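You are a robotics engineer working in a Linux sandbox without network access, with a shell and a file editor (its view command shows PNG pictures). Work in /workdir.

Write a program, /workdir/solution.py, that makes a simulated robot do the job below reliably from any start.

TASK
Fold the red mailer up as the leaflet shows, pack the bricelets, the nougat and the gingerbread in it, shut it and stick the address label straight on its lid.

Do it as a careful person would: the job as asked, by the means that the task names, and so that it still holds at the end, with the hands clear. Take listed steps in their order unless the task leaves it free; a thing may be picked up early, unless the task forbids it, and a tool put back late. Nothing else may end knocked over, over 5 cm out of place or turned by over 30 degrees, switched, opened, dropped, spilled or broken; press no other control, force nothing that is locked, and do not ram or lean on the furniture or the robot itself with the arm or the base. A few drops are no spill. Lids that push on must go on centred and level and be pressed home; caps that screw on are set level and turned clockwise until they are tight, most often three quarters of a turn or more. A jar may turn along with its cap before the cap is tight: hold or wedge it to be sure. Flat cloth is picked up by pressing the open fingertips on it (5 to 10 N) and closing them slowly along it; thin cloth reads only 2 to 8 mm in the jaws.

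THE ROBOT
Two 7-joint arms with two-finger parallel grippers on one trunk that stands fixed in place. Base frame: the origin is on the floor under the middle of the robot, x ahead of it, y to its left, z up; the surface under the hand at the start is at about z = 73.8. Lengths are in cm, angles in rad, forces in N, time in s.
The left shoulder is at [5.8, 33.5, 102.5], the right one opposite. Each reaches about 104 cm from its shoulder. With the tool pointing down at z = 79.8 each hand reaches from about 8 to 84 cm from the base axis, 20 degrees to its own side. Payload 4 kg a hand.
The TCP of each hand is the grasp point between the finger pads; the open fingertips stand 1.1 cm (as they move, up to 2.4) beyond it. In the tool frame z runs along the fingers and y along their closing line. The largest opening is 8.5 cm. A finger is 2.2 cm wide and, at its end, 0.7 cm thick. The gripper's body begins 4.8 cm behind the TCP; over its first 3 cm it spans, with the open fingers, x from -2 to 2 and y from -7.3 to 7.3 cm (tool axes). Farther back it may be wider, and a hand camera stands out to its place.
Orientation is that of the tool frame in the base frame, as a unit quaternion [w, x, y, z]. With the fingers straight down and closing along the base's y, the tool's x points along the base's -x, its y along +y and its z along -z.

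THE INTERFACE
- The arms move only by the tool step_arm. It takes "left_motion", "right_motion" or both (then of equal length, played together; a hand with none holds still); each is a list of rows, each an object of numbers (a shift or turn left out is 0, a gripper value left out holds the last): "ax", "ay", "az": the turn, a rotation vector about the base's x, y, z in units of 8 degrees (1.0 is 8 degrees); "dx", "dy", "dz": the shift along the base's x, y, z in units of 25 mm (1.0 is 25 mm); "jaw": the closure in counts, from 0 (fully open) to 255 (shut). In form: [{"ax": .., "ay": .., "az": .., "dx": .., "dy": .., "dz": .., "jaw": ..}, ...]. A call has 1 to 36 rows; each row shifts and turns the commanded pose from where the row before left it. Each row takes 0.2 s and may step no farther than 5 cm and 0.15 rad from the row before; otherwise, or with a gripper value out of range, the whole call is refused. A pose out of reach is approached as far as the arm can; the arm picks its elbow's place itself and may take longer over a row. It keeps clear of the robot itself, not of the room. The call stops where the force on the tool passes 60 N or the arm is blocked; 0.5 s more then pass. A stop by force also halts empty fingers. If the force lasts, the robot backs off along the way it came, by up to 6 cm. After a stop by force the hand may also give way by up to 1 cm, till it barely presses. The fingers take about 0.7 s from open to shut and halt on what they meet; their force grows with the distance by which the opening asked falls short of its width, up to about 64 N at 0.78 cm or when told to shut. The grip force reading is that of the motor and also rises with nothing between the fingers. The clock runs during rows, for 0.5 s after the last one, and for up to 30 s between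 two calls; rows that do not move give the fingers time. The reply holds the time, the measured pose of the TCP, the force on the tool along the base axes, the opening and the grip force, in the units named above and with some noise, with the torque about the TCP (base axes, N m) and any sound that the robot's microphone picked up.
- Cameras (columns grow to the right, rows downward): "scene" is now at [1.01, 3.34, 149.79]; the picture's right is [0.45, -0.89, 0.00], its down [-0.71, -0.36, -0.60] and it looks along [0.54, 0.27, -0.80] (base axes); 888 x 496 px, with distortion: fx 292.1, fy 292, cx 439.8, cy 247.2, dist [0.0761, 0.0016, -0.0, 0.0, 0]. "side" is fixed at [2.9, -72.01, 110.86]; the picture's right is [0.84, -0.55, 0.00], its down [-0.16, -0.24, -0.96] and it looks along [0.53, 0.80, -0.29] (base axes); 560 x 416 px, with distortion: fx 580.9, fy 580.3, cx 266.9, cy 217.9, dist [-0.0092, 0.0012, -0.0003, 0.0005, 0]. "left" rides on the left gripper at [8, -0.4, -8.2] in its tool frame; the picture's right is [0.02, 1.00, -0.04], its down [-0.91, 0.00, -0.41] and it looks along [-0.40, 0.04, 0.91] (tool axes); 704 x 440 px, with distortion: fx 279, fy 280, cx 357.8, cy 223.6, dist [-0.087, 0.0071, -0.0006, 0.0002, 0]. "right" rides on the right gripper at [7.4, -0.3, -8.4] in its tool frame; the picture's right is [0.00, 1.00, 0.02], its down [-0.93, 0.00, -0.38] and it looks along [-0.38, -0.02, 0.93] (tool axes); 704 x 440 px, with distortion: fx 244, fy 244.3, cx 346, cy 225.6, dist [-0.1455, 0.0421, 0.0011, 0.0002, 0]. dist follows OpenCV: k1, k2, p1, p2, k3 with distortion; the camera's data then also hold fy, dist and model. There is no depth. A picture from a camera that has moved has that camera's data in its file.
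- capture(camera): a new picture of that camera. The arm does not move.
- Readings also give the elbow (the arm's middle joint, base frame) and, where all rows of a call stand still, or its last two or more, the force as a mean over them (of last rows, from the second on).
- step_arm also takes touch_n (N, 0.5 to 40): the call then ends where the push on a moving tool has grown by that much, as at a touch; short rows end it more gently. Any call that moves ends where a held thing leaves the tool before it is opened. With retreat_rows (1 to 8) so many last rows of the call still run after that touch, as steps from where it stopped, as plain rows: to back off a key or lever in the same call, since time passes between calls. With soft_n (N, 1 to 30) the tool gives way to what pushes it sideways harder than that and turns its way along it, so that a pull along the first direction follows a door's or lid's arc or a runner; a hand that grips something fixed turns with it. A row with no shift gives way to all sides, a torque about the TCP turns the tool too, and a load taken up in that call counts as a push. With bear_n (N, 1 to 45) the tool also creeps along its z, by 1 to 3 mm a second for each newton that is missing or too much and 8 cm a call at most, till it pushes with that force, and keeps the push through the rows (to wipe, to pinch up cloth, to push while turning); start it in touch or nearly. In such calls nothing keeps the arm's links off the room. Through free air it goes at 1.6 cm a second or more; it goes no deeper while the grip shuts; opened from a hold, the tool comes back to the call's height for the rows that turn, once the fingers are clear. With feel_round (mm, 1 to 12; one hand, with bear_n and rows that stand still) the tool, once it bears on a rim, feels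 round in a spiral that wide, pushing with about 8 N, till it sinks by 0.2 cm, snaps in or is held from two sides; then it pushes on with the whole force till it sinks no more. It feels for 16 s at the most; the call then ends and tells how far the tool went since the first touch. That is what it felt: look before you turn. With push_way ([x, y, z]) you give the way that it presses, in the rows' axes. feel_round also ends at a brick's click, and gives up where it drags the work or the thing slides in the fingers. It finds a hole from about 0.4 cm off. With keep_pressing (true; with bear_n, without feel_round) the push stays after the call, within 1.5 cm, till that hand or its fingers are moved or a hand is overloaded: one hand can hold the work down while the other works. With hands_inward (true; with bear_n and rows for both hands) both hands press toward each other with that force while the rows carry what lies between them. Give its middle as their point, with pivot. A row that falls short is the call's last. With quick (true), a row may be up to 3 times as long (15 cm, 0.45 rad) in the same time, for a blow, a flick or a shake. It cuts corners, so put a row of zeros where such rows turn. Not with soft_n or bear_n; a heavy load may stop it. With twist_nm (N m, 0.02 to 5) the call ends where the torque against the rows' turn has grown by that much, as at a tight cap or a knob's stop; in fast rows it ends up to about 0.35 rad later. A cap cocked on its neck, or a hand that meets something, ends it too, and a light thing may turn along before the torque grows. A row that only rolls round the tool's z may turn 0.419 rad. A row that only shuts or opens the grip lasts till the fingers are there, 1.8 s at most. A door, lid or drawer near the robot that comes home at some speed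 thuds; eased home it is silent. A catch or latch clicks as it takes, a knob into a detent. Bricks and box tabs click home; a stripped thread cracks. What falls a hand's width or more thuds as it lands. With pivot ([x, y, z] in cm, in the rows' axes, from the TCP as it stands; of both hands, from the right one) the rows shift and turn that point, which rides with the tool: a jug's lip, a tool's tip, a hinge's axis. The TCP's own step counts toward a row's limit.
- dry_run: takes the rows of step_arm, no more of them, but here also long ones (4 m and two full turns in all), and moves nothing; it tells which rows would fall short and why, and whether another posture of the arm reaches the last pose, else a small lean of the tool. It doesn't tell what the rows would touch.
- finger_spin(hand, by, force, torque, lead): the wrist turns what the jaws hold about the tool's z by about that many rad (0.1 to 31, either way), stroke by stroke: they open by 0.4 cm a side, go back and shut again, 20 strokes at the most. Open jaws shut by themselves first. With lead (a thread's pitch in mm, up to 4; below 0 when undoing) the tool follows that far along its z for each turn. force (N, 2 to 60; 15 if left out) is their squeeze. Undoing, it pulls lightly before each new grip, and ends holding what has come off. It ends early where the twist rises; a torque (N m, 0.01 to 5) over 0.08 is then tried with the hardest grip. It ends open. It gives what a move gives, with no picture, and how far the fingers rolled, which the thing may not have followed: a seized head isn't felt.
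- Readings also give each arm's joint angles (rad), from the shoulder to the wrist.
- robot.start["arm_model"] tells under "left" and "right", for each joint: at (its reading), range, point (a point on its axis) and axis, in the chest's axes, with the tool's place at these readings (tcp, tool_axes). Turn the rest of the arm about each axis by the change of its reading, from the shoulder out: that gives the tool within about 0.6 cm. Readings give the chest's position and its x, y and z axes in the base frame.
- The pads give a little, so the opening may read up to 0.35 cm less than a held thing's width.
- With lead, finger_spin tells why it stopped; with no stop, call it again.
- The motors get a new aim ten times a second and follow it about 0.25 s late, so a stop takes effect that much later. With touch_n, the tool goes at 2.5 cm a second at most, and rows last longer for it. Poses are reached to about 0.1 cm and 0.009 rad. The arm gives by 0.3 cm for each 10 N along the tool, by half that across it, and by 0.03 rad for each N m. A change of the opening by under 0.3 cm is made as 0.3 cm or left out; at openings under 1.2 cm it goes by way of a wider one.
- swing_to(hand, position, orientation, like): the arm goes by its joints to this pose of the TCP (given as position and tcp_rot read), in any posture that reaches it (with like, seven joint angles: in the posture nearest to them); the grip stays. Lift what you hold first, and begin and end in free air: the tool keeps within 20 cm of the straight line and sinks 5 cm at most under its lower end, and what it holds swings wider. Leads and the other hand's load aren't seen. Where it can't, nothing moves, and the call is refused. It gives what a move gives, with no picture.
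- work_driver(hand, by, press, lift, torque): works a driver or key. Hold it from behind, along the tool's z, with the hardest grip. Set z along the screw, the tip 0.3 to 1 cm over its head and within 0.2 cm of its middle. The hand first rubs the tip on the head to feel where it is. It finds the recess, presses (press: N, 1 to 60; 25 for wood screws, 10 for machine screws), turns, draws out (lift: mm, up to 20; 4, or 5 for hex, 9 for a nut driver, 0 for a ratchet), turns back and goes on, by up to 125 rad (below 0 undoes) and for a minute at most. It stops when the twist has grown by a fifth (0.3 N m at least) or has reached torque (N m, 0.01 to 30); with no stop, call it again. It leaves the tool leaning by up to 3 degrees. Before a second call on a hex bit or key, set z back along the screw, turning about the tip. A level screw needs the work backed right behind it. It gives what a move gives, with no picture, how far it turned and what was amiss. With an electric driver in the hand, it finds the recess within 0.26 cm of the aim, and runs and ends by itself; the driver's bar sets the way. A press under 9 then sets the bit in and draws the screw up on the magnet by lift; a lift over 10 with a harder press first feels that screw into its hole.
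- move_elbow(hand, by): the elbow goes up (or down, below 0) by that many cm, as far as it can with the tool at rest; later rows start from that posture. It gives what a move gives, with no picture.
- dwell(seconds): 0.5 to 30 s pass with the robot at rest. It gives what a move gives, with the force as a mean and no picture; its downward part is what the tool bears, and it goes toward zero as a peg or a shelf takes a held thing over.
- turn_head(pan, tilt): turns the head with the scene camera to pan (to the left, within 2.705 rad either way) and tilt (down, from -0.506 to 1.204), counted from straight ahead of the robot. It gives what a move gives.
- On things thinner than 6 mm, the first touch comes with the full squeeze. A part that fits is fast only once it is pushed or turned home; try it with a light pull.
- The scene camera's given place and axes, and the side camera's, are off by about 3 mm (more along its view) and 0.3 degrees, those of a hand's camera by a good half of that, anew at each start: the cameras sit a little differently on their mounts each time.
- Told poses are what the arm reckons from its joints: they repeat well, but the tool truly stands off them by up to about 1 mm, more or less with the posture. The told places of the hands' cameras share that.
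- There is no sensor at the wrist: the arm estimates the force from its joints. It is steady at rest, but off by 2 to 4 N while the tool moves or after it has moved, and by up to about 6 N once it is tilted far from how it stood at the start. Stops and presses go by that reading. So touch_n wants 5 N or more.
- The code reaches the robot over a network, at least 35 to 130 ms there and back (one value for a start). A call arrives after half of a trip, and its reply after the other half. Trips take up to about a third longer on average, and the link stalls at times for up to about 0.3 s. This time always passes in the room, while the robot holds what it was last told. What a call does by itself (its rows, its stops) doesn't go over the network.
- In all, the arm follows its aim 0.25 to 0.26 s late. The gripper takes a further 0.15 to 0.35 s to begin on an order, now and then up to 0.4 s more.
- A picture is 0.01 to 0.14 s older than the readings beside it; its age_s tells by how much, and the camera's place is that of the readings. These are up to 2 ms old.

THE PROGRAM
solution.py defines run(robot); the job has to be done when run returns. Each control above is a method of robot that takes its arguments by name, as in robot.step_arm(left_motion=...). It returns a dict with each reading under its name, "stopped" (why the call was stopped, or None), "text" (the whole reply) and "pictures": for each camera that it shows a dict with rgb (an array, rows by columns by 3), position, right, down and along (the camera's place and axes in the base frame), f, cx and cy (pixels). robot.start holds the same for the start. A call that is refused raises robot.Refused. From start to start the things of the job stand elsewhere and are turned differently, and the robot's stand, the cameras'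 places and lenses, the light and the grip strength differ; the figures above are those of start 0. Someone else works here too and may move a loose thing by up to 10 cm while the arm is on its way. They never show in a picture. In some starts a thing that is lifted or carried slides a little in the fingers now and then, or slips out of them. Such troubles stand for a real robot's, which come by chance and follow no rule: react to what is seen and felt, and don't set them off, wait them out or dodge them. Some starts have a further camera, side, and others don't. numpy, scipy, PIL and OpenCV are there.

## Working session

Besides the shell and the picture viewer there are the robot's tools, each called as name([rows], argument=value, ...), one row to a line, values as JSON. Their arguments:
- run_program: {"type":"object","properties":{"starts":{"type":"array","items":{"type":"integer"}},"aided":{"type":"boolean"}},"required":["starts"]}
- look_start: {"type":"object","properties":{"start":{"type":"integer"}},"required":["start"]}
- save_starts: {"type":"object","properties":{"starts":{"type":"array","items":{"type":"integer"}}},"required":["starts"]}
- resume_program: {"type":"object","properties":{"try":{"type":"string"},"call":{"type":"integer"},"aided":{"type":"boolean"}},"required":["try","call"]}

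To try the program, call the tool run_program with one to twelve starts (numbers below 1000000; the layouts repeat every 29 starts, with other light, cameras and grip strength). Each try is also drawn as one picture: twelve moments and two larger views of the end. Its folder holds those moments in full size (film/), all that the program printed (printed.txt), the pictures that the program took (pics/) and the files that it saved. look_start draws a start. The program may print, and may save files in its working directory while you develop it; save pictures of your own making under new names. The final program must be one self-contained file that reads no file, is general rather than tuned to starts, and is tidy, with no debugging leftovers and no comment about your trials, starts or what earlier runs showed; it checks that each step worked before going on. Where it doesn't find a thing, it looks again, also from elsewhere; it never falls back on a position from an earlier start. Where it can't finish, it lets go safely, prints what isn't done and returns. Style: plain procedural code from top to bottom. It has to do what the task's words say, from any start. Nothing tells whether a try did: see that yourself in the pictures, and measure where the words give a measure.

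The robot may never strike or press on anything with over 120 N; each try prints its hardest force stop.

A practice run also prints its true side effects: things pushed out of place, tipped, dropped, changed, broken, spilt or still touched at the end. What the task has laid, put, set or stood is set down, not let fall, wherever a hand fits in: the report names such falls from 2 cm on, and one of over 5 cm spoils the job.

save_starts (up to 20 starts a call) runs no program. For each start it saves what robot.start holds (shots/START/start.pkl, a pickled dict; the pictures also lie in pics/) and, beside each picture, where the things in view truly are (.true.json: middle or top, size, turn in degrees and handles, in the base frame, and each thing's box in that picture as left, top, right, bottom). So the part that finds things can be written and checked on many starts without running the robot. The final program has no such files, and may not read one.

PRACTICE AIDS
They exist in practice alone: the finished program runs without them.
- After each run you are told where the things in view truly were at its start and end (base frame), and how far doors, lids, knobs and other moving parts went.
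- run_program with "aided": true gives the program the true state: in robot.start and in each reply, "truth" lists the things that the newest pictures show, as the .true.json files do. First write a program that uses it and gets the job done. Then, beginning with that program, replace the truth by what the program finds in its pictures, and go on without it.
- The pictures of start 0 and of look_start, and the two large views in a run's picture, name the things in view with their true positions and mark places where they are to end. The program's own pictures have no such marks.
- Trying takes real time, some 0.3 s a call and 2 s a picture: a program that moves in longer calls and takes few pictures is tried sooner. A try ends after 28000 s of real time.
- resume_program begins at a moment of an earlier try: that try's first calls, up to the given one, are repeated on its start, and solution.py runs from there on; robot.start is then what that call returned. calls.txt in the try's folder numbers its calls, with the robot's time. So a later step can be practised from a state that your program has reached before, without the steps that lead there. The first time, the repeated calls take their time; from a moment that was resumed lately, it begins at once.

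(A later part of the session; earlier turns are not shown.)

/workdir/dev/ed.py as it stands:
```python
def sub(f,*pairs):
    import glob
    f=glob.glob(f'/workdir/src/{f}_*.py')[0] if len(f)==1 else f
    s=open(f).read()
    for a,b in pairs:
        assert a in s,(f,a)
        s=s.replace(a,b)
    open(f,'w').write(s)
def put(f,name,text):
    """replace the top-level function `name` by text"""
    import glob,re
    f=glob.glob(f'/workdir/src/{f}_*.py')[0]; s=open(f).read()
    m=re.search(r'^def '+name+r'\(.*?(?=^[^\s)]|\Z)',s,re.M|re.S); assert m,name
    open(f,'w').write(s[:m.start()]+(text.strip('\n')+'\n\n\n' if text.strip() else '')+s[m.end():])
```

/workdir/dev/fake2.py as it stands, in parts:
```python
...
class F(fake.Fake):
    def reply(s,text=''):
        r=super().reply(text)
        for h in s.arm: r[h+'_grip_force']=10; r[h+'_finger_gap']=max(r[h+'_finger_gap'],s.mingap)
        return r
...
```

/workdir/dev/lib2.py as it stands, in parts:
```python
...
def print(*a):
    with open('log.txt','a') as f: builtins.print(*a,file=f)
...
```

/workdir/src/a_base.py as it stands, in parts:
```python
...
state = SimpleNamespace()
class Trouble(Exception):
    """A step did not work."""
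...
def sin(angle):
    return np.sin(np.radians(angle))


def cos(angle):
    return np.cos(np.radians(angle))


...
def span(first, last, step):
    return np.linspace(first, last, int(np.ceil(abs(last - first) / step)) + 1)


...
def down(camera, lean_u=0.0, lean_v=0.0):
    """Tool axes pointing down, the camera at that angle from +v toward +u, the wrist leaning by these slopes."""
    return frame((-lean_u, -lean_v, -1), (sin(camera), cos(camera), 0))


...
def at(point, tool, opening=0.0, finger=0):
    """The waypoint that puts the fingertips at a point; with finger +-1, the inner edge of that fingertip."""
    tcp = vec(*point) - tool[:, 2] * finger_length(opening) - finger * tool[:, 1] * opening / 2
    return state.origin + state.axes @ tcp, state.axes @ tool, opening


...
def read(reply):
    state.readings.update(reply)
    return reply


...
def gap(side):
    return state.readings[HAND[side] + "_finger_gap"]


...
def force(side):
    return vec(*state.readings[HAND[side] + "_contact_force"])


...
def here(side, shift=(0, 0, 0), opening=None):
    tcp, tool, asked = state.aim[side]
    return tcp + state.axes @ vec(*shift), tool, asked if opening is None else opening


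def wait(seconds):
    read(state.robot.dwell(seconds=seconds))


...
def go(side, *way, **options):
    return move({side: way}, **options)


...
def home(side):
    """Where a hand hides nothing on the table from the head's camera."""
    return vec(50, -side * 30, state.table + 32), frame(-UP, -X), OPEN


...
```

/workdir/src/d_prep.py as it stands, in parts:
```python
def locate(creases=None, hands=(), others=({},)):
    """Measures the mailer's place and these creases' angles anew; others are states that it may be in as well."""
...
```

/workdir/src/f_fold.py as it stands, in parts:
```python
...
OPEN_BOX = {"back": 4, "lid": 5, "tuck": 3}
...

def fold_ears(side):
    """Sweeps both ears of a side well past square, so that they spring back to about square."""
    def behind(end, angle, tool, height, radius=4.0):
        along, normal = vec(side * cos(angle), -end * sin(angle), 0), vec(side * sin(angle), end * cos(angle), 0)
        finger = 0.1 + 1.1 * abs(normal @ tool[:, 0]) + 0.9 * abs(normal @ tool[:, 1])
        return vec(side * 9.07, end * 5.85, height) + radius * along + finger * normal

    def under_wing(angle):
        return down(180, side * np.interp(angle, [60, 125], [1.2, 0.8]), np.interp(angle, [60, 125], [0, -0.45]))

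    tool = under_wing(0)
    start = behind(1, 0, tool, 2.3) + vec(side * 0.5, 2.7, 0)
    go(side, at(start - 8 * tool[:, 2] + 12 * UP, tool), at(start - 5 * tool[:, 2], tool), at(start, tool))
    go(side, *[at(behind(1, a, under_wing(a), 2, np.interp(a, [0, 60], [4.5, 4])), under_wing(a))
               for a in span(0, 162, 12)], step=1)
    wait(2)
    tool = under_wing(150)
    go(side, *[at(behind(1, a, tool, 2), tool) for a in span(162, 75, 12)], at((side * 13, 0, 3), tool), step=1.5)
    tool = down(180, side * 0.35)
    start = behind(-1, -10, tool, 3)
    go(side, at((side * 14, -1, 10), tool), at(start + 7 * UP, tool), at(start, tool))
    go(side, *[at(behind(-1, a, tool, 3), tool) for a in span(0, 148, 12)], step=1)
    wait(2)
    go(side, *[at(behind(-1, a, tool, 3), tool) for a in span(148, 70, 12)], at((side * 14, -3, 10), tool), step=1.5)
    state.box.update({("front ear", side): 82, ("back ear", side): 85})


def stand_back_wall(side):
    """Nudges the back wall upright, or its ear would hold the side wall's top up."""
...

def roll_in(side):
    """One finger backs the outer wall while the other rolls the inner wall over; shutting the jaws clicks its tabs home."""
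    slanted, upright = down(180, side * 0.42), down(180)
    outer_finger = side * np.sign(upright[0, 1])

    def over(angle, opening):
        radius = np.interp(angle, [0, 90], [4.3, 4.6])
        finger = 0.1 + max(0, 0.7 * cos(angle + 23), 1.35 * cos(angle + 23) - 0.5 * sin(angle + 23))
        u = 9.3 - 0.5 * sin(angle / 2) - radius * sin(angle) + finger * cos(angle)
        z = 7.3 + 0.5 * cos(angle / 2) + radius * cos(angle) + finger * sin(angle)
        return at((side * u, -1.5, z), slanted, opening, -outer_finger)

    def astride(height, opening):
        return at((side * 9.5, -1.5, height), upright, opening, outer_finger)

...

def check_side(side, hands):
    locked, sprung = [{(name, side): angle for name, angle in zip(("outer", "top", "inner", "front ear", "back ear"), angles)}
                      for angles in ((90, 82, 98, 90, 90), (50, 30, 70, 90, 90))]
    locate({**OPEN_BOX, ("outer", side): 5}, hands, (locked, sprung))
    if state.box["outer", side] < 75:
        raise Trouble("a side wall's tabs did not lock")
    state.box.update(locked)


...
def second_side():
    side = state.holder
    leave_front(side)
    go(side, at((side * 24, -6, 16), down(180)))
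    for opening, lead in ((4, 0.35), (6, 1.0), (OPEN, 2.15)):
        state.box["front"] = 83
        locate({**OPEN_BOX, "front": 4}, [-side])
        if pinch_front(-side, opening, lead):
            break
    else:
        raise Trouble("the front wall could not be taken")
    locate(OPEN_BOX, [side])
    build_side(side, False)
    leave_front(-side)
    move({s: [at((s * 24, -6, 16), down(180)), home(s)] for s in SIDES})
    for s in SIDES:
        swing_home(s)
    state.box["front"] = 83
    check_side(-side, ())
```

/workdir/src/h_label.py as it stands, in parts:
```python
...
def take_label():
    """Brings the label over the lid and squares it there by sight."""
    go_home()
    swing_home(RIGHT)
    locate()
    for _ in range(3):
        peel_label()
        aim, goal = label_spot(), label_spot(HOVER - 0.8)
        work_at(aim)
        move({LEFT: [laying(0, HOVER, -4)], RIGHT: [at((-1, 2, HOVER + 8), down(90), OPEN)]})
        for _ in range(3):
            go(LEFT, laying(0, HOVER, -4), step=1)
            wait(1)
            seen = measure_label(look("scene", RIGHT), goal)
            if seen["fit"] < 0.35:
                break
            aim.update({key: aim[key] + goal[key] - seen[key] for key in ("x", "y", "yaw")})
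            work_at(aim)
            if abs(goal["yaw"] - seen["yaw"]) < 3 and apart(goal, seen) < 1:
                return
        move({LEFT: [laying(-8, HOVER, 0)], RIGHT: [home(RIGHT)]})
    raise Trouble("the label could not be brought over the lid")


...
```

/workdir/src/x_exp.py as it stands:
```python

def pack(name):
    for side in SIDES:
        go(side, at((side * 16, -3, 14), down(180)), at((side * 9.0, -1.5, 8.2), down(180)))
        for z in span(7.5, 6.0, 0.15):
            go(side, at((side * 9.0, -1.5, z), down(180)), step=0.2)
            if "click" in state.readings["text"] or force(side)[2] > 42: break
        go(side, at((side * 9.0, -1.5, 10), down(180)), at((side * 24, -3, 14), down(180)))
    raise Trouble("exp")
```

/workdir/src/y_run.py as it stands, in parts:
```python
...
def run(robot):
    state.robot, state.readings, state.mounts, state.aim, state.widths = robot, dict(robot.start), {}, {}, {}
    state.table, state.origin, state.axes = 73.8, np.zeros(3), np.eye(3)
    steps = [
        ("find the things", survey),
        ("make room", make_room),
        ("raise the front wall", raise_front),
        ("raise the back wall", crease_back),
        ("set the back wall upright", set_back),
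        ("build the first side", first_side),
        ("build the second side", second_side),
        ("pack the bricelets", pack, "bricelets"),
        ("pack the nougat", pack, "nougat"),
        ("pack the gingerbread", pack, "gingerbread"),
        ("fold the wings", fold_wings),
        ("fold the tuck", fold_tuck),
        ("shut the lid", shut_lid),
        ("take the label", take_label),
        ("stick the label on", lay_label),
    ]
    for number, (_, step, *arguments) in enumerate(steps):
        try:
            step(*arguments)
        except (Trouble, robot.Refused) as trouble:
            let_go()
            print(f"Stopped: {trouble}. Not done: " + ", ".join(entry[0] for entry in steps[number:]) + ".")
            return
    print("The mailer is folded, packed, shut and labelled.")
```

resume_program(try="054_start31", call=224, aided=true)

```text
start 31: the program ran to its end; ended at 467 s after 17 calls; force stops 0; side effects: none; picture: runs/055_start31/film.png
truly, at the start (base frame, cm): red mailer middle [49.1, -9.3, 75.0], turned -109.0 degrees; bricelets middle [42.6, -31.4, 76.0], turned 1.0 degrees; red mailer inside top [49.5, -9.4, 75.1], turned -109.0 degrees; nougat middle [59.8, -35.7, 75.7], turned 103.0 degrees; gingerbread middle [70.1, -37.6, 75.7], turned -128.0 degrees; address label middle [47.0, 33.5, 82.4], turned -98.0 degrees; red mailer left front ear middle [44.1, 4.8, 75.0], turned to -0.0 degrees (shut 90.0, open 0.0); red mailer right inner wall middle [42.4, -28.8, 75.0], turned to -0.1 degrees (shut 90.0, open 0.0); red mailer left outer wall middle [53.3, 2.9, 75.0], turned to 0.0 degrees (shut 90.0, open 0.0); red mailer left wall top middle [54.5, 6.6, 75.0], turned to -0.0 degrees (shut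 90.0, open 0.0); red mailer left inner wall middle [55.7, 10.1, 75.0], turned to -0.0 degrees (shut 90.0, open 0.0); red mailer right wall top middle [43.7, -25.2, 75.0], turned to -0.1 degrees (shut 90.0, open 0.0); red mailer front wall middle [40.2, -6.3, 75.0], turned to 0.0 degrees (shut 90.0, open 0.0); red mailer right outer wall middle [44.9, -21.6, 75.0], turned to 0.1 degrees (shut 90.0, open 0.0); red mailer right back ear middle [54.1, -23.4, 75.0], turned to 0.0 degrees (shut 90.0, open 0.0); red mailer left back ear middle [61.7, -1.2, 75.0], turned to -0.0 degrees (shut 90.0, open 0.0)
truly, at the end (base frame, cm): red mailer middle [53.2, -4.0, 75.0], turned -92.0 degrees; bricelets middle [52.3, -49.3, 75.8], turned 0.0 degrees; red mailer inside top [53.6, -4.0, 75.1], turned -92.0 degrees; nougat middle [53.1, -39.4, 75.7], turned 180.0 degrees; gingerbread middle [70.1, -37.6, 75.7], turned -128.0 degrees; address label middle [47.0, 33.5, 82.4], turned -98.0 degrees; red mailer left lid wing middle [59.7, 7.0, 88.0], turned to -0.9 degrees (shut 90.0, open 0.0); red mailer right lid wing middle [59.0, -15.4, 88.0], turned to 1.3 degrees (shut 90.0, open 0.0); red mailer left wall top middle [53.5, 5.1, 82.2], turned to 87.6 degrees (shut 90.0, open 0.0); red mailer right wall top middle [53.0, -13.1, 82.2], turned to 88.4 degrees (shut 90.0, open 0.0); label feeder middle [50.7, 33.0, 78.7], turned -98.0 degrees; red mailer left outer wall middle [53.5, 5.3, 78.6], turned to 89.6 degrees (shut 90.0, open 0.0); red mailer left front ear middle [50.2, 5.2, 78.5], turned to 89.5 degrees (shut 90.0, open 0.0); red mailer right front ear middle [49.7, -13.0, 78.5], turned to 89.5 degrees (shut 90.0, open 0.0); red mailer right outer wall middle [53.0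, -13.4, 78.6], turned to 89.6 degrees (shut 90.0, open 0.0); red mailer left inner wall middle [53.5, 4.8, 78.7], turned to 91.8 degrees (shut 90.0, open 0.0)
truly, parts that move: red mailer left front ear turns from 90 (shut) to 0 (open) degrees: -0 at the start, -0 to 147.1 on the way, 89.5 at the end; red mailer right inner wall turns from 90 (shut) to 0 (open) degrees: -0.1 at the start, -0.1 to 107.3 on the way, 91 at the end; red mailer left outer wall turns from 90 (shut) to 0 (open) degrees: 0 at the start, -4 to 90.2 on the way, 89.6 at the end; red mailer left wall top turns from 90 (shut) to 0 (open) degrees: -0 at the start, -0 to 95.4 on the way, 87.6 at the end; red mailer left inner wall turns from 90 (shut) to 0 (open) degrees: -0 at the start, -0 to 105.2 on the way, 91.8 at the end; red mailer right wall top turns from 90 (shut) to 0 (open) degrees: -0.1 at the start, -0.2 to 103.4 on the way, 88.4 at the end; red mailer front wall turns from 90 (shut) to 0 (open) degrees: 0 at the start, -37.3 to 128.4 on the way, 88.6 at the end; red mailer right outer wall turns from 90 (shut) to 0 (open) degrees: 0.1 at the start, -0.6 to 90.3 on the way, 89.6 at the end
Stopped: exp. Not done: pack the bricelets, pack the nougat, pack the gingerbread, fold the wings, fold the tuck, shut the lid, take the label, stick the label on.
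```

```bash
cd /workdir && W=170 dev/lg 055 31 7 | sed -E 's/ g0.[0-9]+\/[0-9.]+//; s/[lr][bf]e=(89|90) //g; s/[lr]ow=90 //g'
```

```text
STEP 7 pack ('bricelets',) call 224 t 441.0  
#225 pack:1450 L(-8.9 -1.5 8.2) F(0 -2 0) | (0.0 0.2 0.2) 0 bw=85 fw=90 liw=101 lwt=79
#226 pack:1452 L(-9.1 -1.4 7.6) F(1 0 1) | (0.0 0.2 0.2) 0 bw=85 fw=84 liw=98 lwt=81
#227 pack:1452 L(-9.1 -1.4 7.5) F(1 -1 3) | (0.0 0.2 0.2) 0 bw=85 fw=84 liw=98 lwt=82
#228 pack:1452 L(-9.0 -1.5 7.5) F(0 0 6) | (0.0 0.2 0.2) 0 bw=85 fw=84 liw=96 lwt=84
#229 pack:1452 L(-9.0 -1.4 7.5) F(0 0 8) | (0.0 0.2 0.2) 0 bw=85 fw=84 liw=94 lwt=86
#230 pack:1452 L(-9.0 -1.4 7.5) F(-1 0 10) | (0.0 0.2 0.2) 0 bw=85 fw=84 lfe=91 liw=92 lwt=87
#231 pack:1452 L(-9.0 -1.4 7.5) F(-1 -1 14) | (0.0 0.2 0.2) 0 bw=86 fw=84 lfe=91 liw=92 lwt=88
!TEXT heard: click, click
#232 pack:1454 L(-23.9 -2.9 13.9) F(1 -2 1) | (0.0 0.2 0.2) 0 liw=92 lwt=88
#233 pack:1450 R(9.0 -1.5 8.1) F(-2 1 -1) | (0.0 0.2 0.2) 0 bw=86 fw=86 riw=97 rwt=82
#234 pack:1452 R(9.0 -1.5 7.5) F(-2 0 0) | (0.0 0.2 0.2) 0 bw=86 fw=86 riw=97 rwt=82
#235 pack:1452 R(9.0 -1.5 7.4) F(-2 0 1) | (0.0 0.2 0.2) 0 bw=86 fw=86 riw=97 rwt=83
#236 pack:1452 R(9.0 -1.5 7.4) F(-2 1 3) | (0.0 0.2 0.2) 0 bw=89 fw=89 riw=91 rwt=88
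!TEXT heard: click, click
#237 pack:1454 R(23.9 -3.1 13.8) F(-1 2 1) | (0.0 0.2 0.2) 0 lwt=88 riw=91 rwt=88
<run_path>.Trouble: exp
```

```bash
cd /workdir && rm src/x_exp.py && python3 - <<'EOF'
import sys; sys.path.insert(0,'dev')
from ed import *
sub('a',('''    state.readings.update(reply)
''','''    state.readings.update(reply)
    state.clicks += reply["text"].count("click")
'''))
sub('y',('state.table, state.origin, state.axes = 73.8, np.zeros(3), np.eye(3)','state.table, state.origin, state.axes, state.clicks = 73.8, np.zeros(3), np.eye(3), 0'))
sub('f',('span(0, 148, 12)','span(0, 162, 12)'),('span(148, 70, 12)','span(162, 70, 12)'),('("front ear", side): 82','("front ear", side): 88'))
put('f','roll_in','''
def astride(side, height, opening):
    """The jaws over a side wall, with the outer finger against it."""
    return at((side * 9.5, -1.5, height), down(180), opening, side * np.sign(down(180)[0, 1]))


def roll_in(side):
    """One finger backs the outer wall while the other rolls the inner wall over the ears."""
    tool = down(180, side * 0.42)

    def over(angle, opening):
        radius = np.interp(angle, [0, 90], [4.3, 4.6])
        finger = 0.1 + max(0, 0.7 * cos(angle + 23), 1.35 * cos(angle + 23) - 0.5 * sin(angle + 23))
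        u = 9.3 - 0.5 * sin(angle / 2) - radius * sin(angle) + finger * cos(angle)
        z = 7.3 + 0.5 * cos(angle / 2) + radius * cos(angle) + finger * sin(angle)
        return at((side * u, -1.5, z), tool, opening, -side * np.sign(tool[0, 1]))

    go(side, *[over(0, g) for g in span(0, 6.8, 0.5)])
    go(side, *[over(a, 6.8) for a in span(0, 90, 6)])
    go(side, astride(side, 5.2, 4.9), astride(side, 4.5, 4), step=0.15, turn_step=0.04)


def clamp_side(side):
    """Squeezes the double wall until its tabs have scraped over the floor to their slots, and lets go with a downward drag."""
    go(side, *[astride(side, 4.3, g) for g in span(3.5, 2.1, 0.35)])
    for _ in range(8):
        go(side, astride(side, 2.6, 2), astride(side, 2.6, 1.8))
        go(side, (*astride(side, 2.6, 0.7)[:2], 0))
        for _ in range(3):
            wait(1.5)
            if gap(side) < 0.82:
                go(side, here(side, (0, 0, -0.6)), step=0.3)
                go(side, here(side, opening=0.5))
                return go(side, at((side * 9.1, -1.5, 2.1), down(180), 3))
        go(side, at((side * 9.1, -1.5, 2.6), down(180), 2.5))


def lock_side(side):
    """Presses the double wall's top down until both tabs click home."""
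    tool, clicks = down(180), state.clicks
    for _ in range(3):
        clamp_side(side)
        go(side, at((side * 9.1, -1.5, 8.6), tool, 3))
        go(side, at((side * 9, -1.5, 8.2), tool))
        for height in span(7.1, 5.9, 0.3):
            if state.clicks < clicks + 2 and force(side)[2] < 36:
                go(side, at((side * 9, -1.5, height), tool), step=0.3)
        go(side, at((side * 9, -1.5, 9), tool), at((side * 9, -1.5, 10), tool, 5))
        if state.clicks >= clicks + 2:
            return go(side, at((side * 12, -5, 13), tool, 4), at((side * 22, -5, 14), tool, 4))
        go(side, at((side * 9, -1.5, 4.5), tool, 5))
    raise Trouble("a side wall's tabs did not click home")
''')
sub('f',('''    roll_in(side)
    check_side(side, [side])
''','''    roll_in(side)
    lock_side(side)
    state.box.update({(name, side): 90 for name in ("outer", "top", "inner", "front ear", "back ear")})
    locate(OPEN_BOX, [side])
'''),('''    fold_ears(side)
    for _ in range(3):
        stand_back_wall(side)
''','''    for _ in range(3):
        fold_ears(side)
        stand_back_wall(side)
'''),('''    state.box["front"] = 83
    check_side(-side, ())
''','''    state.box["front"] = 89
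    locate(OPEN_BOX)
'''),('        state.box["front"] = 83\n','        state.box["front"] = 86\n'))
put('f','check_side','')
sub('g',('astride(','spanning('))
EOF
dev/mk 054_start32 5
```

```text
resume 054_start32 call 121
```

resume_program(try="054_start32", call=121, aided=true)

```text
start 32: the program ran to its end; ended at 511 s after 160 calls; force stops 0; side effects: gp box front is still touched; gp box back is still touched; picture: runs/056_start32/film.png
truly, at the start (base frame, cm): red mailer middle [43.4, 5.6, 73.9], turned -76.0 degrees; bricelets middle [36.8, -24.5, 74.7], turned 85.0 degrees; red mailer inside top [43.8, 5.7, 74.0], turned -76.0 degrees; nougat middle [53.7, -27.1, 74.6], turned -121.0 degrees; gingerbread middle [62.3, -18.1, 74.7], turned -58.0 degrees; address label middle [49.5, 44.2, 81.4], turned -80.0 degrees; red mailer right inner wall middle [48.4, -14.3, 73.9], turned to 0.0 degrees (shut 90.0, open 0.0); red mailer right wall top middle [47.5, -10.7, 73.9], turned to 0.0 degrees (shut 90.0, open 0.0); red mailer left back ear middle [49.5, 19.2, 73.9], turned to 0.0 degrees (shut 90.0, open 0.0); red mailer right outer wall middle [46.6, -6.9, 73.9], turned to -0.0 degrees (shut 90.0, open 0.0); red mailer left lid wing middle [58.9, 21.1, 73.9], turned to 0.0 degrees (shut 90.0, open 0.0); red mailer left outer wall middle [40.2, 18.2, 73.9], turned to -0.0 degrees (shut 90.0, open 0.0); red mailer left wall top middle [39.3, 21.9, 73.9], turned to 0.0 degrees (shut 90.0, open 0.0); red mailer left inner wall middle [38.3, 25.5, 73.9], turned to 0.0 degrees (shut 90.0, open 0.0); red mailer right front ear middle [37.2, -8.0, 73.9], turned to -0.0 degrees (shut 90.0, open 0.0); red mailer back wall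 middle [52.6, 7.9, 73.9], turned to -0.0 degrees (shut 90.0, open 0.0)
truly, at the end (base frame, cm): red mailer middle [49.5, -30.7, 106.2], turned 0.0 degrees; bricelets middle [49.6, -30.0, 107.1], turned 180.0 degrees; red mailer inside top [49.5, -30.3, 106.2], turned 0.0 degrees; nougat middle [53.7, -27.1, 74.6], turned -121.0 degrees; gingerbread middle [67.6, -17.8, 74.7], turned -58.0 degrees; address label middle [49.5, 44.2, 81.4], turned -80.0 degrees; red mailer back wall middle [49.7, -23.9, 109.2], turned to 78.9 degrees (shut 90.0, open 0.0); red mailer front wall middle [49.7, -36.9, 110.1], turned to 78.8 degrees (shut 90.0, open 0.0); red mailer right inner wall middle [57.5, -30.4, 110.0], turned to 114.1 degrees (shut 90.0, open 0.0); red mailer left inner wall middle [42.0, -30.4, 110.8], turned to 114.0 degrees (shut 90.0, open 0.0); red mailer right outer wall middle [59.1, -30.4, 109.3], turned to 89.5 degrees (shut 90.0, open 0.0); red mailer right back ear middle [58.8, -26.5, 109.2], turned to 89.4 degrees (shut 90.0, open 0.0); red mailer left outer wall middle [40.4, -30.4, 110.3], turned to 89.5 degrees (shut 90.0, open 0.0); red mailer right front ear middle [58.8, -34.3, 109.8], turned to 89.4 degrees (shut 90.0, open 0.0); red mailer right wall top middle [59.1, -30.2, 113.0], turned to 44.4 degrees (shut 90.0, open 0.0); red mailer left back ear middle [40.6, -26.4, 110.3], turned to 89.4 degrees (shut 90.0, open 0.0)
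truly, parts that move: red mailer right inner wall turns from 90 (shut) to 0 (open) degrees: 0 at the start, 0 to 114.1 on the way, 114.1 at the end; red mailer right wall top turns from 90 (shut) to 0 (open) degrees: 0 at the start, 0 to 100.9 on the way, 44.4 at the end; red mailer left back ear turns from 90 (shut) to 0 (open) degrees: 0 at the start, -47.2 to 152.5 on the way, 89.4 at the end; red mailer right outer wall turns from 90 (shut) to 0 (open) degrees: -0 at the start, -3.7 to 90.3 on the way, 89.5 at the end; red mailer left lid wing turns from 90 (shut) to 0 (open) degrees: 0 at the start, 0 to 1.4 on the way, 1.2 at the end; red mailer left outer wall turns from 90 (shut) to 0 (open) degrees: -0 at the start, -0.6 to 90.3 on the way, 89.5 at the end; red mailer left wall top turns from 90 (shut) to 0 (open) degrees: 0 at the start, -0.3 to 101.2 on the way, 88.7 at the end; red mailer left inner wall turns from 90 (shut) to 0 (open) degrees: 0 at the start, -0.1 to 114 on the way, 114 at the end
Stopped: the nougat could not be picked up. Not done: pack the nougat, pack the gingerbread, fold the wings, fold the tuck, shut the lid, take the label, stick the label on.
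```

```bash
cd /workdir && ALL=1 W=190 dev/lg 056 32 5 'clamp_side|lock_side|!|lay_in|STEP' | sed -E 's/[lr][bf]e=(89|90|91) ?//g; s/[lr]ow=90 //g; s/\| \([^)]*\)/|/; s/_side//' | head -70
```

```text
STEP 5 first () call 121 t 225.3  
!lowfit x=53.04 y=6.01 z=73.85 yaw=-91.0 front=90.0 back=92.1 lid=1.1 tuck=-2.1 front ear-1=88.0 back ear-1=85.0 outer-1=89.2 fit=0.51
#153 clamp:1167 L(-8.4 -1.5 4.3) g2.04/1.3 F(1 -1 -1) | 0 bw=88 fw=90 liw=53 lwt=101
#154 clamp:1169 L(-8.5 -1.5 2.6) g1.84/2.7 F(2 -2 -1) | 0 bw=88 fw=90 liw=65 lwt=101
#155 clamp:1170 L(-8.9 -1.5 2.7) g1.52/42.1 F(4 -3 0) | 0 bw=88 fw=90 liw=81 low=89 lwt=88
#156 clamp:1172 L(-8.9 -1.5 2.7) g1.48/40.5 F(4 -3 0) R(4.9 -5.7 4.4) g0.20/37.9 F(-3 -2 3) | 0 bw=88 fw=90 liw=83 low=89 lwt=87
#157 clamp:1172 L(-8.9 -1.5 2.7) g1.44/39.6 F(4 -3 0) R(4.9 -5.7 4.4) g0.20/37.3 F(-3 -2 3) | 0 bw=88 fw=90 liw=84 low=89 lwt=86
#158 clamp:1172 L(-8.9 -1.5 2.7) g1.44/38.9 F(4 -3 0) R(4.9 -5.7 4.4) g0.20/37.7 F(-3 -2 3) | 0 bw=88 fw=90 liw=85 low=89 lwt=86
#159 clamp:1177 L(-9.2 -1.4 2.6) g2.52/0.1 F(1 -2 -2) | 0 bw=88 fw=90 liw=90 low=89 lwt=82
#160 clamp:1169 L(-8.6 -1.5 2.6) g1.84/0.5 F(-2 -2 -1) | -1 bw=88 fw=90 liw=85 low=89 lwt=82
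#161 clamp:1170 L(-9.2 -1.5 2.6) g0.64/43.3 F(-2 -1 -2) | 0 bw=88 fw=89 liw=104 lwt=76
#162 clamp:1172 L(-9.1 -1.5 2.5) g0.64/43.8 F(-1 -2 -2) R(5.0 -5.6 4.4) g0.20/37.6 F(1 -1 4) | 0 bw=88 fw=90 liw=104 lwt=76
#163 clamp:1174 L(-9.1 -1.5 2.5) g0.64/43.6 F(-3 -3 6) | 0 bw=88 fw=90 liw=104 lwt=76
#164 clamp:1175 L(-9.1 -1.5 2.5) g0.64/5.3 F(-2 -2 -2) | -1 bw=88 fw=90 liw=100 lwt=81
#165 clamp:1176 L(-9.1 -1.6 1.8) g3.00/0.1 F(-1 -2 -2) | -1 bw=88 fw=90 liw=98 lwt=81
#166 lock:1185 L(-9.1 -1.5 8.5) g3.00/0.1 F(0 -1 -1) | -1 fw=90 liw=98 lwt=81
#167 lock:1186 L(-9.0 -1.5 8.1) g0.00/34.6 F(-1 -1 -1) | -1 fw=90 liw=98 lwt=82
#168 lock:1189 L(-8.9 -1.5 7.4) g0.00/33.8 F(-1 -1 6) | -1 fw=90 liw=91 lwt=89
!TEXT heard: click, click
#169 lock:1190 L(-9.0 -1.5 10.0) g5.04/0.1 F(-1 1 -3) | -1 fw=90 liw=91 lwt=89
#170 lock:1192 L(-22.0 -5.1 13.9) g4.04/0.1 F(-1 0 -1) | -1 bw=88 fw=90 rbe=-22
STEP 6 second () call 172 t 317.1  
#205 clamp:1167 R(8.4 -1.5 4.3) g2.08/0.8 F(-2 0 0) | -2 fw=90 liw=91 lwt=89 riw=56 row=89 rwt=101
#206 clamp:1169 R(8.4 -1.5 2.8) g1.84/2.5 F(-4 0 3) | -2 fw=90 liw=91 lwt=89 riw=65 rwt=101
#207 clamp:1170 R(9.0 -1.4 2.8) g0.68/43.7 F(-3 0 5) | -2 fw=90 liw=91 lwt=89 riw=106 rwt=74
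#208 clamp:1172 L(-5.5 -5.7 4.3) g0.20/37.9 F(4 -2 -3) R(8.9 -1.4 2.8) g0.68/43.7 F(-3 1 3) | -2 fw=90 liw=91 lwt=89 riw=106 rwt=74
#209 clamp:1174 R(8.9 -1.4 2.8) g0.68/44.1 F(-1 -4 14) | -2 fw=90 liw=91 lwt=89 riw=106 rwt=75
#210 clamp:1175 R(8.8 -1.5 2.8) g0.68/7.0 F(-2 0 0) | -2 fw=90 liw=91 lwt=89 riw=101 rwt=80
#211 clamp:1176 R(9.3 -1.5 1.7) g3.00/0.0 F(1 1 0) | -2 fw=90 liw=91 lwt=89 riw=98 rwt=81
#212 lock:1185 R(9.2 -1.5 8.5) g3.00/0.0 F(0 1 1) | -2 fw=90 liw=91 lwt=89 riw=98 rwt=81
#213 lock:1186 R(9.0 -1.5 8.1) g0.00/34.9 F(0 1 -1) | -2 fw=90 liw=91 lwt=89 riw=98 rwt=81
#214 lock:1189 R(9.0 -1.5 7.3) g0.00/34.7 F(-1 0 5) | -2 fw=90 liw=91 lwt=89 riw=91 rwt=88
!TEXT heard: click, click
#215 lock:1190 R(9.1 -1.5 9.9) g4.96/0.0 F(3 0 0) | -2 fw=90 liw=91 lwt=89 riw=91 rwt=88
#216 lock:1192 R(22.0 -5.0 14.1) g4.08/0.1 F(1 0 -1) | -2 bw=89 fw=90 liw=91 lwt=89
STEP 7 pack ('bricelets',) call 224 t 416.1  
#240 lay_in:882 R(18.1 -2.0 9.5) g5.16/8.1 F(2 -1 0) | 0 bw=89 fw=90 riw=91 rwt=88
#241 lay_in:882 R(-0.1 -1.9 9.6) g5.16/8.1 F(2 0 0) | 0 bw=89 fw=90 liw=91 lwt=89 riw=91 rwt=88
#242 lay_in:882 R(-0.0 -0.3 7.0) g5.16/7.8 F(0 0 0) | 0 bw=89 fw=90 liw=91 lwt=89 riw=91 rwt=88
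#243 lay_in:885 R(-0.1 0.6 5.6) g5.16/8.1 F(1 -1 -1) | 0 t1 bw=89 fw=90 liw=91 lwt=89 riw=91 rwt=88
#244 lay_in:886 R(-0.1 0.7 1.5) g5.16/8.6 F(1 1 2) | 0 bw=88 fw=88 liw=91 riw=91 row=90
#245 lay_in:888 R(-0.1 0.6 1.5) g5.76/0.0 F(0 0 0) | 0 bw=87 fw=86 liw=91 riw=91 row=90
#246 lay_in:891 R(0.1 -2.0 12.0) g5.76/0.0 F(1 0 -1) | 0 t2 bw=87 fw=86 liw=91 riw=91 rwt=88
#247 lay_in:892 R(6.0 -1.9 11.4) g6.88/0.0 F(1 -2 0) | 0 t4 bw=82 fw=82 liw=101 riw=101 rwt=78
STEP 8 pack ('nougat',) call 249 t 449.5  
```

```bash
cd /workdir; python3 - <<'EOF'
import glob,collections,numpy as np
R=[]
for f in sorted(glob.glob('runs/051_*/log.txt')):
    for l in open(f):
        if l.startswith('EXP'):
            p=l.split(); a,g0,g,F,t,c=map(float,p[-6:]); R.append(dict(s=f[14:16],n=p[1],d=float(p[2]),step=float(p[3]),pre=p[4],row=p[5],a=a,g0=g0,g=g,F=F,t=t,ev=F-70*(g-a)>7 or c>0))
for r in R:
    if r['ev']: print(r['s'],r['n'][:3],r['d'],r['step'],r['pre'],r['row'],r['a'],r['g0'],r['g'],r['F'],r['t'],end=' | ')
print()
for row in 'jm':
    C=collections.Counter((r['t'],r['ev']) for r in R if r['row']==row); print(row,sorted(C.items()))
for d in (0.08,0.15,0.22,0.29):
    print(d,sorted(collections.Counter(r['t'] for r in R if r['row']=='j' and r['d']==d).items()))
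for s,n in (('5/','nougat'),('5/','bricelets')):
  for d in (0.08,0.15,0.22): print(s,n,d,sorted(r['F'] for r in R if r['s']==s and r['n']==n and r['d']==d))
EOF
```

```text
30 bri 0.08 0.6 c m 5.13 5.75 5.19 58.9 1.1 | 30 gin 0.15 1.3 c m 5.05 6.4 5.19 27.1 1.4 | 30 gin 0.15 0.35 n m 5.05 5.52 5.19 26.0 1.0 | 4/ bri 0.22 1.3 t m 5.01 6.37 5.16 20.4 1.2 | 4/ bri 0.15 0.6 c m 5.08 5.72 5.13 49.8 1.2 | 4/ nou 0.15 1.3 n m 4.15 5.51 4.21 20.5 1.0 | 4/ nou 0.15 0.6 t j 4.15 4.81 4.24 3.3 2.0 | 4/ nou 0.15 1.3 n j 4.15 5.51 4.24 3.2 2.2 | 4/ gin 0.15 0.6 n m 5.23 5.89 5.32 50.9 2.2 | 5/ bri 0.08 0.6 n j 5.06 5.69 6.0 0.0 2.0 | 5/ bri 0.08 0.6 n j 5.06 5.69 5.09 39.3 1.4 | 5/ bri 0.08 0.6 n m 5.06 5.69 5.09 40.4 1.2 | 5/ bri 0.08 0.35 c m 5.06 5.47 5.09 39.2 1.2 | 5/ bri 0.08 0.35 c j 5.06 5.47 5.09 39.8 1.2 | 5/ bri 0.08 0.6 t m 5.06 5.71 5.52 1.8 2.4 | 5/ bri 0.15 0.6 n m 4.99 5.64 5.11 17.1 1.0 | 5/ bri 0.08 1.3 n j 5.06 6.36 5.09 40.4 1.3 | 5/ nou 0.15 0.6 t m 3.75 4.39 3.84 15.9 1.0 | 5/ nou 0.15 0.35 t m 3.75 4.13 3.84 14.6 1.3 | 5/ nou 0.15 0.35 t j 3.75 4.15 3.84 16.1 2.0 | 5/ nou 0.15 0.6 t j 3.75 4.39 3.84 15.3 1.1 | 5/ nou 0.15 1.3 c m 3.75 5.11 3.84 15.6 1.2 | 5/ nou 0.15 1.3 c m 3.75 5.11 3.89 4.2 2.6 | 5/ nou 0.15 0.35 c m 3.75 4.08 3.84 15.5 1.2 | 5/ nou 0.15 0.6 t m 3.75 4.39 4.73 0.9 2.3 | 5/ nou 0.15 1.3 t m 3.75 5.04 3.84 23.1 1.1 | 5/ nou 0.15 0.6 n m 3.75 4.37 3.84 16.9 1.1 | 5/ nou 0.15 1.3 c m 3.75 5.11 3.84 16.6 1.2 | 5/ nou 0.15 1.3 c m 3.75 5.11 3.84 17.1 1.2 | 5/ gin 0.08 1.3 n j 5.4 6.77 5.52 2.5 2.1 | 5/ gin 0.08 0.35 t m 5.4 5.71 5.47 40.0 1.3 | 
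j [((0.8, False), 5), ((0.9, False), 11), ((1.0, False), 68), ((1.1, False), 75), ((1.1, True), 1), ((1.2, False), 200), ((1.2, True), 1), ((1.3, False), 83), ((1.3, True), 1), ((1.4, False), 40), ((1.4, True), 1), ((1.5, False), 6), ((1.6, False), 1), ((1.7, False), 4), ((1.8, False), 2), ((1.9, False), 3), ((2.0, False), 1), ((2.0, True), 3), ((2.1, False), 1), ((2.1, True), 1), ((2.2, False), 1), ((2.2, True), 1)]
m [((0.7, False), 4), ((0.8, False), 14), ((0.9, False), 8), ((1.0, False), 52), ((1.0, True), 4), ((1.1, False), 66), ((1.1, True), 3), ((1.2, False), 198), ((1.2, True), 8), ((1.3, False), 61), ((1.3, True), 2), ((1.4, False), 28), ((1.4, True), 1), ((1.5, False), 2), ((1.6, False), 7), ((1.7, False), 3), ((1.8, False), 2), ((1.9, False), 2), ((2.0, False), 4), ((2.1, False), 3), ((2.2, False), 2), ((2.2, True), 1), ((2.3, False), 1), ((2.3, True), 1), ((2.4, False), 1), ((2.4, True), 1), ((2.6, True), 1)]
0.08 [(0.9, 1), (1.0, 5), (1.1, 10), (1.2, 46), (1.3, 32), (1.4, 3), (2.0, 1), (2.1, 1)]
0.15 [(0.9, 4), (1.0, 14), (1.1, 18), (1.2, 40), (1.3, 25), (1.4, 6), (2.0, 3), (2.2, 1)]
0.22 [(0.8, 1), (0.9, 4), (1.0, 23), (1.1, 24), (1.2, 73), (1.3, 17), (1.4, 16), (1.5, 2), (1.8, 1), (1.9, 3), (2.2, 1)]
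0.29 [(0.8, 4), (0.9, 2), (1.0, 26), (1.1, 24), (1.2, 42), (1.3, 10), (1.4, 16), (1.5, 4), (1.6, 1), (1.7, 4), (1.8, 1), (2.1, 1)]
5/ nougat 0.08 [1.1, 1.1, 1.2, 1.3, 1.3, 1.4, 1.5, 1.7, 2.5, 2.6, 3.0, 3.2, 3.2, 3.3, 3.3, 3.5, 3.5, 3.5, 3.6, 3.6, 3.9]
5/ nougat 0.15 [0.0, 0.1, 0.9, 3.2, 3.5, 4.2, 4.5, 4.8, 5.0, 5.3, 5.3, 5.5, 6.0, 6.0, 6.2, 10.9, 11.4, 14.6, 15.3, 15.5, 15.6, 15.9, 16.1, 16.6, 16.9, 17.1, 23.1]
5/ nougat 0.22 [6.5, 6.8, 7.0, 7.1, 7.1, 7.2, 7.3, 7.4, 7.6, 7.7, 7.8, 8.5, 9.0, 9.5, 9.7, 9.8, 9.8, 9.8, 9.9, 9.9, 10.0, 10.1, 10.2, 10.3, 10.3, 10.3, 10.4, 10.4, 10.4, 10.4, 10.4, 10.5, 10.6, 10.8, 10.8, 10.8, 10.8, 10.8, 10.8, 10.9]
5/ bricelets 0.08 [0.0, 0.0, 1.8, 2.6, 3.2, 3.4, 3.5, 3.9, 4.0, 4.1, 4.1, 4.4, 4.7, 4.7, 5.0, 5.1, 5.2, 6.4, 39.2, 39.3, 39.8, 40.4, 40.4]
5/ bricelets 0.15 [5.7, 6.0, 6.0, 6.1, 6.3, 6.5, 6.5, 6.7, 6.7, 6.8, 6.8, 7.0, 7.2, 7.2, 7.3, 9.0, 10.1, 10.2, 10.3, 10.6, 10.6, 10.7, 10.8, 10.9, 10.9, 11.4, 15.7, 17.1]
5/ bricelets 0.22 [10.8, 11.0, 11.2, 11.3, 11.4, 11.6, 11.7, 11.8, 12.0, 12.1, 12.1, 12.1, 12.2, 12.2, 12.2, 12.4, 12.7, 12.7, 12.7, 12.8, 13.6, 13.7, 14.3, 14.4, 14.4, 14.5, 14.6, 14.7]
```

```bash
cd /workdir && wc -l src/*.py && cat src/a_base.py
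```

```text
  233 src/a_base.py
  280 src/b_vision.py
  103 src/c_find.py
  156 src/d_prep.py
  149 src/e_cartons.py
  316 src/f_fold.py
  127 src/g_lid.py
   97 src/h_label.py
   41 src/y_run.py
   70 src/z_dev.py
 1572 total
"""Folds the red mailer, packs three cartons into it, shuts it and labels it.

Lengths are in cm and angles in degrees. Most motions are written in the frame of the thing in
work: u to its right, v away from the robot, z up. A side is -1 for left and 1 for right, and names
the hand on that side as well. A waypoint is (TCP position, tool axes, jaw opening) in the base frame.
"""
from types import SimpleNamespace

import cv2
import numpy as np
from scipy.ndimage import gaussian_filter1d, map_coordinates
from scipy.spatial.transform import Rotation

X, Y, UP = np.eye(3)
LEFT, RIGHT = SIDES = (-1, 1)
HAND = {LEFT: "left", RIGHT: "right"}
OPEN = 8.5
CARD = 0.19
ELBOW_OUT = [-0.6, 0.55, -1.25, 1.45, 0.5, 1.5, 2.5]

state = SimpleNamespace()


class Trouble(Exception):
    """A step did not work."""


# ---------------------------------------------------------------- geometry

def vec(*values):
    return np.array(values, float)


def unit(v):
    return np.asarray(v, float) / np.linalg.norm(v, axis=-1, keepdims=True)


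def sin(angle):
    return np.sin(np.radians(angle))


def cos(angle):
    return np.cos(np.radians(angle))


def bearing(v):
    return np.degrees(np.arctan2(v[1], v[0]))


def wrap(angle, period=360):
    return (angle + period / 2) % period - period / 2


def span(first, last, step):
    return np.linspace(first, last, int(np.ceil(abs(last - first) / step)) + 1)


def turn(axis, angle):
    return cv2.Rodrigues(unit(axis) * np.radians(angle))[0]


def frame(z, x):
    z = unit(z)
    x = unit(vec(*x) - z * (z @ x))
    return np.stack([x, np.cross(z, x), z], 1)


def down(camera, lean_u=0.0, lean_v=0.0):
    """Tool axes pointing down, the camera at that angle from +v toward +u, the wrist leaning by these slopes."""
    return frame((-lean_u, -lean_v, -1), (sin(camera), cos(camera), 0))


def finger_length(opening):
    """How far the fingertips stand beyond the TCP."""
    return np.sqrt(5.75 ** 2 - (opening / 2 - 0.57) ** 2) - 3.3


def work_at(place):
    """Makes a thing's place the frame of the motions that follow."""
    state.origin = vec(place["x"], place["y"], place["z"])
    state.axes = turn(UP, place["yaw"])


def at(point, tool, opening=0.0, finger=0):
    """The waypoint that puts the fingertips at a point; with finger +-1, the inner edge of that fingertip."""
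    tcp = vec(*point) - tool[:, 2] * finger_length(opening) - finger * tool[:, 1] * opening / 2
    return state.origin + state.axes @ tcp, state.axes @ tool, opening


# ---------------------------------------------------------------- motion

def read(reply):
    state.readings.update(reply)
    state.clicks += reply["text"].count("click")
    return reply


def pose(side):
    w, x, y, z = state.readings[HAND[side] + "_tcp_rot"]
    return vec(*state.readings[HAND[side] + "_position"]), Rotation.from_quat([x, y, z, w]).as_matrix()


def gap(side):
    return state.readings[HAND[side] + "_finger_gap"]


def grip_force(side):
    return state.readings[HAND[side] + "_grip_force"]


def force(side):
    return vec(*state.readings[HAND[side] + "_contact_force"])


def shoulder(side):
    return vec(*state.readings["chest position"]) + vec(5.8, -side * 33.5, 0)


def leeway(side, waypoint):
    """How far the wrist stays within the arm's reach."""
    distance = np.linalg.norm(waypoint[0] - 31 * waypoint[1][:, 2] - shoulder(side))
    return min(distance - 25, 73 - distance)


def fingertips(side):
    tcp, tool = pose(side)
    return state.axes.T @ (tcp + tool[:, 2] * finger_length(gap(side)) - state.origin)


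def here(side, shift=(0, 0, 0), opening=None):
    tcp, tool, asked = state.aim[side]
    return tcp + state.axes @ vec(*shift), tool, asked if opening is None else opening


def wait(seconds):
    read(state.robot.dwell(seconds=seconds))


def turn_between(a, b):
    return Rotation.from_matrix(b[1] @ a[1].T).as_rotvec()


def blend(side, a, b, part):
    """A waypoint between two others; the wrist rolls the way round that its joint range allows."""
    leans, rolls = [], []
    for _, tool, _ in (a, b):
        across = np.cross(-UP, tool[:, 2])
        size = np.linalg.norm(across)
        leans.append(across / max(size, 1e-9) * np.arctan2(size, -tool[2, 2]))
        roll = bearing(cv2.Rodrigues(-leans[-1])[0] @ tool[:, 0])
        rolls.append(wrap(roll - 45 * side) + 45 * side)
    roll = rolls[0] + (rolls[1] - rolls[0]) * part
    lean = cv2.Rodrigues(leans[0] + (leans[1] - leans[0]) * part)[0]
    return a[0] + (b[0] - a[0]) * part, lean @ frame(-UP, (cos(roll), sin(roll), 0)), a[2] + (b[2] - a[2]) * part


def row(a, b):
    values = [*(b[0] - a[0]) / 2.5, *np.degrees(turn_between(a, b)) / 8, np.clip(255 * (1 - b[2] / OPEN), 0, 255)]
    return dict(zip(("dx", "dy", "dz", "ax", "ay", "az", "jaw"), map(float, values)))


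def move(paths, step=4.0, turn_step=0.13, **options):
    """Leads one or both hands through their waypoints. Tells whether a touch ended it."""
    ways = {side: [state.aim[side]] for side in paths}
    for goals in zip(*paths.values()):
        count = 1
        for side, goal in zip(paths, goals):
            last = ways[side][-1]
            rates = [turn_between(blend(side, last, goal, f), blend(side, last, goal, f + 0.1)) for f in (0, 0.45, 0.9)]
            count = max(count, np.linalg.norm(goal[0] - last[0]) / step,
                        10 * np.linalg.norm(rates, axis=1).max() / turn_step)
        for side, goal in zip(paths, goals):
            last = ways[side][-1]
            ways[side] += [blend(side, last, goal, f) for f in span(0, 1, 1 / count)[1:]]
    done, total = 0, len(ways[next(iter(paths))]) - 1
    while done < total:
        count = min(36, total - done)
        rows = {}
        for side, way in ways.items():
            points = [state.aim[side]] + way[done + 1:done + 1 + count]
            rows[HAND[side] + "_motion"] = [row(a, b) for a, b in zip(points, points[1:])]
        reply = read(state.robot.step_arm(**rows, **options))
        stop, short = reply["stopped"], "out of reach" in reply["text"]
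        if stop:
            count = min([count] + [int(word) for word in stop.split() if word.isdigit()][:1])
        done += max(count, 1)
        for side, way in ways.items():
            tcp, tool, opening = way[done]
            if stop or short:
                tcp, tool = pose(side)
            elif np.linalg.norm(force(side)) < 4:
                tcp = (tcp + pose(side)[0]) / 2
            state.aim[side] = tcp, tool, opening
        if short:
            raise Trouble("a pose is out of reach")
        if stop and "left the tool" not in stop:
            if "touch_n" in options:
                return True
            raise Trouble("the arm was " + stop)
    return False


def go(side, *way, **options):
    return move({side: way}, **options)


def press(side, newtons):
    """Lowers a hand that is about to touch until it bears with that force."""
    for _ in range(10):
        missing = newtons - force(side)[2]
        if missing < 3:
            return
        go(side, here(side, (0, 0, -missing / 30)), step=0.5)
    raise Trouble("the hand finds nothing to press on")


def swing(side, waypoint, **options):
    """Goes to a waypoint by the joints."""
    x, y, z, w = map(float, Rotation.from_matrix(waypoint[1]).as_quat())
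    read(state.robot.swing_to(hand=HAND[side], position=waypoint[0].tolist(), orientation=[w, x, y, z], **options))
    state.aim[side] = (*pose(side), state.aim[side][2])


def home(side):
    """Where a hand hides nothing on the table from the head's camera."""
    return vec(50, -side * 30, state.table + 32), frame(-UP, -X), OPEN


def swing_home(side):
    """Takes an arm home in its usual posture."""
    swing(side, home(side), like=ELBOW_OUT)
```

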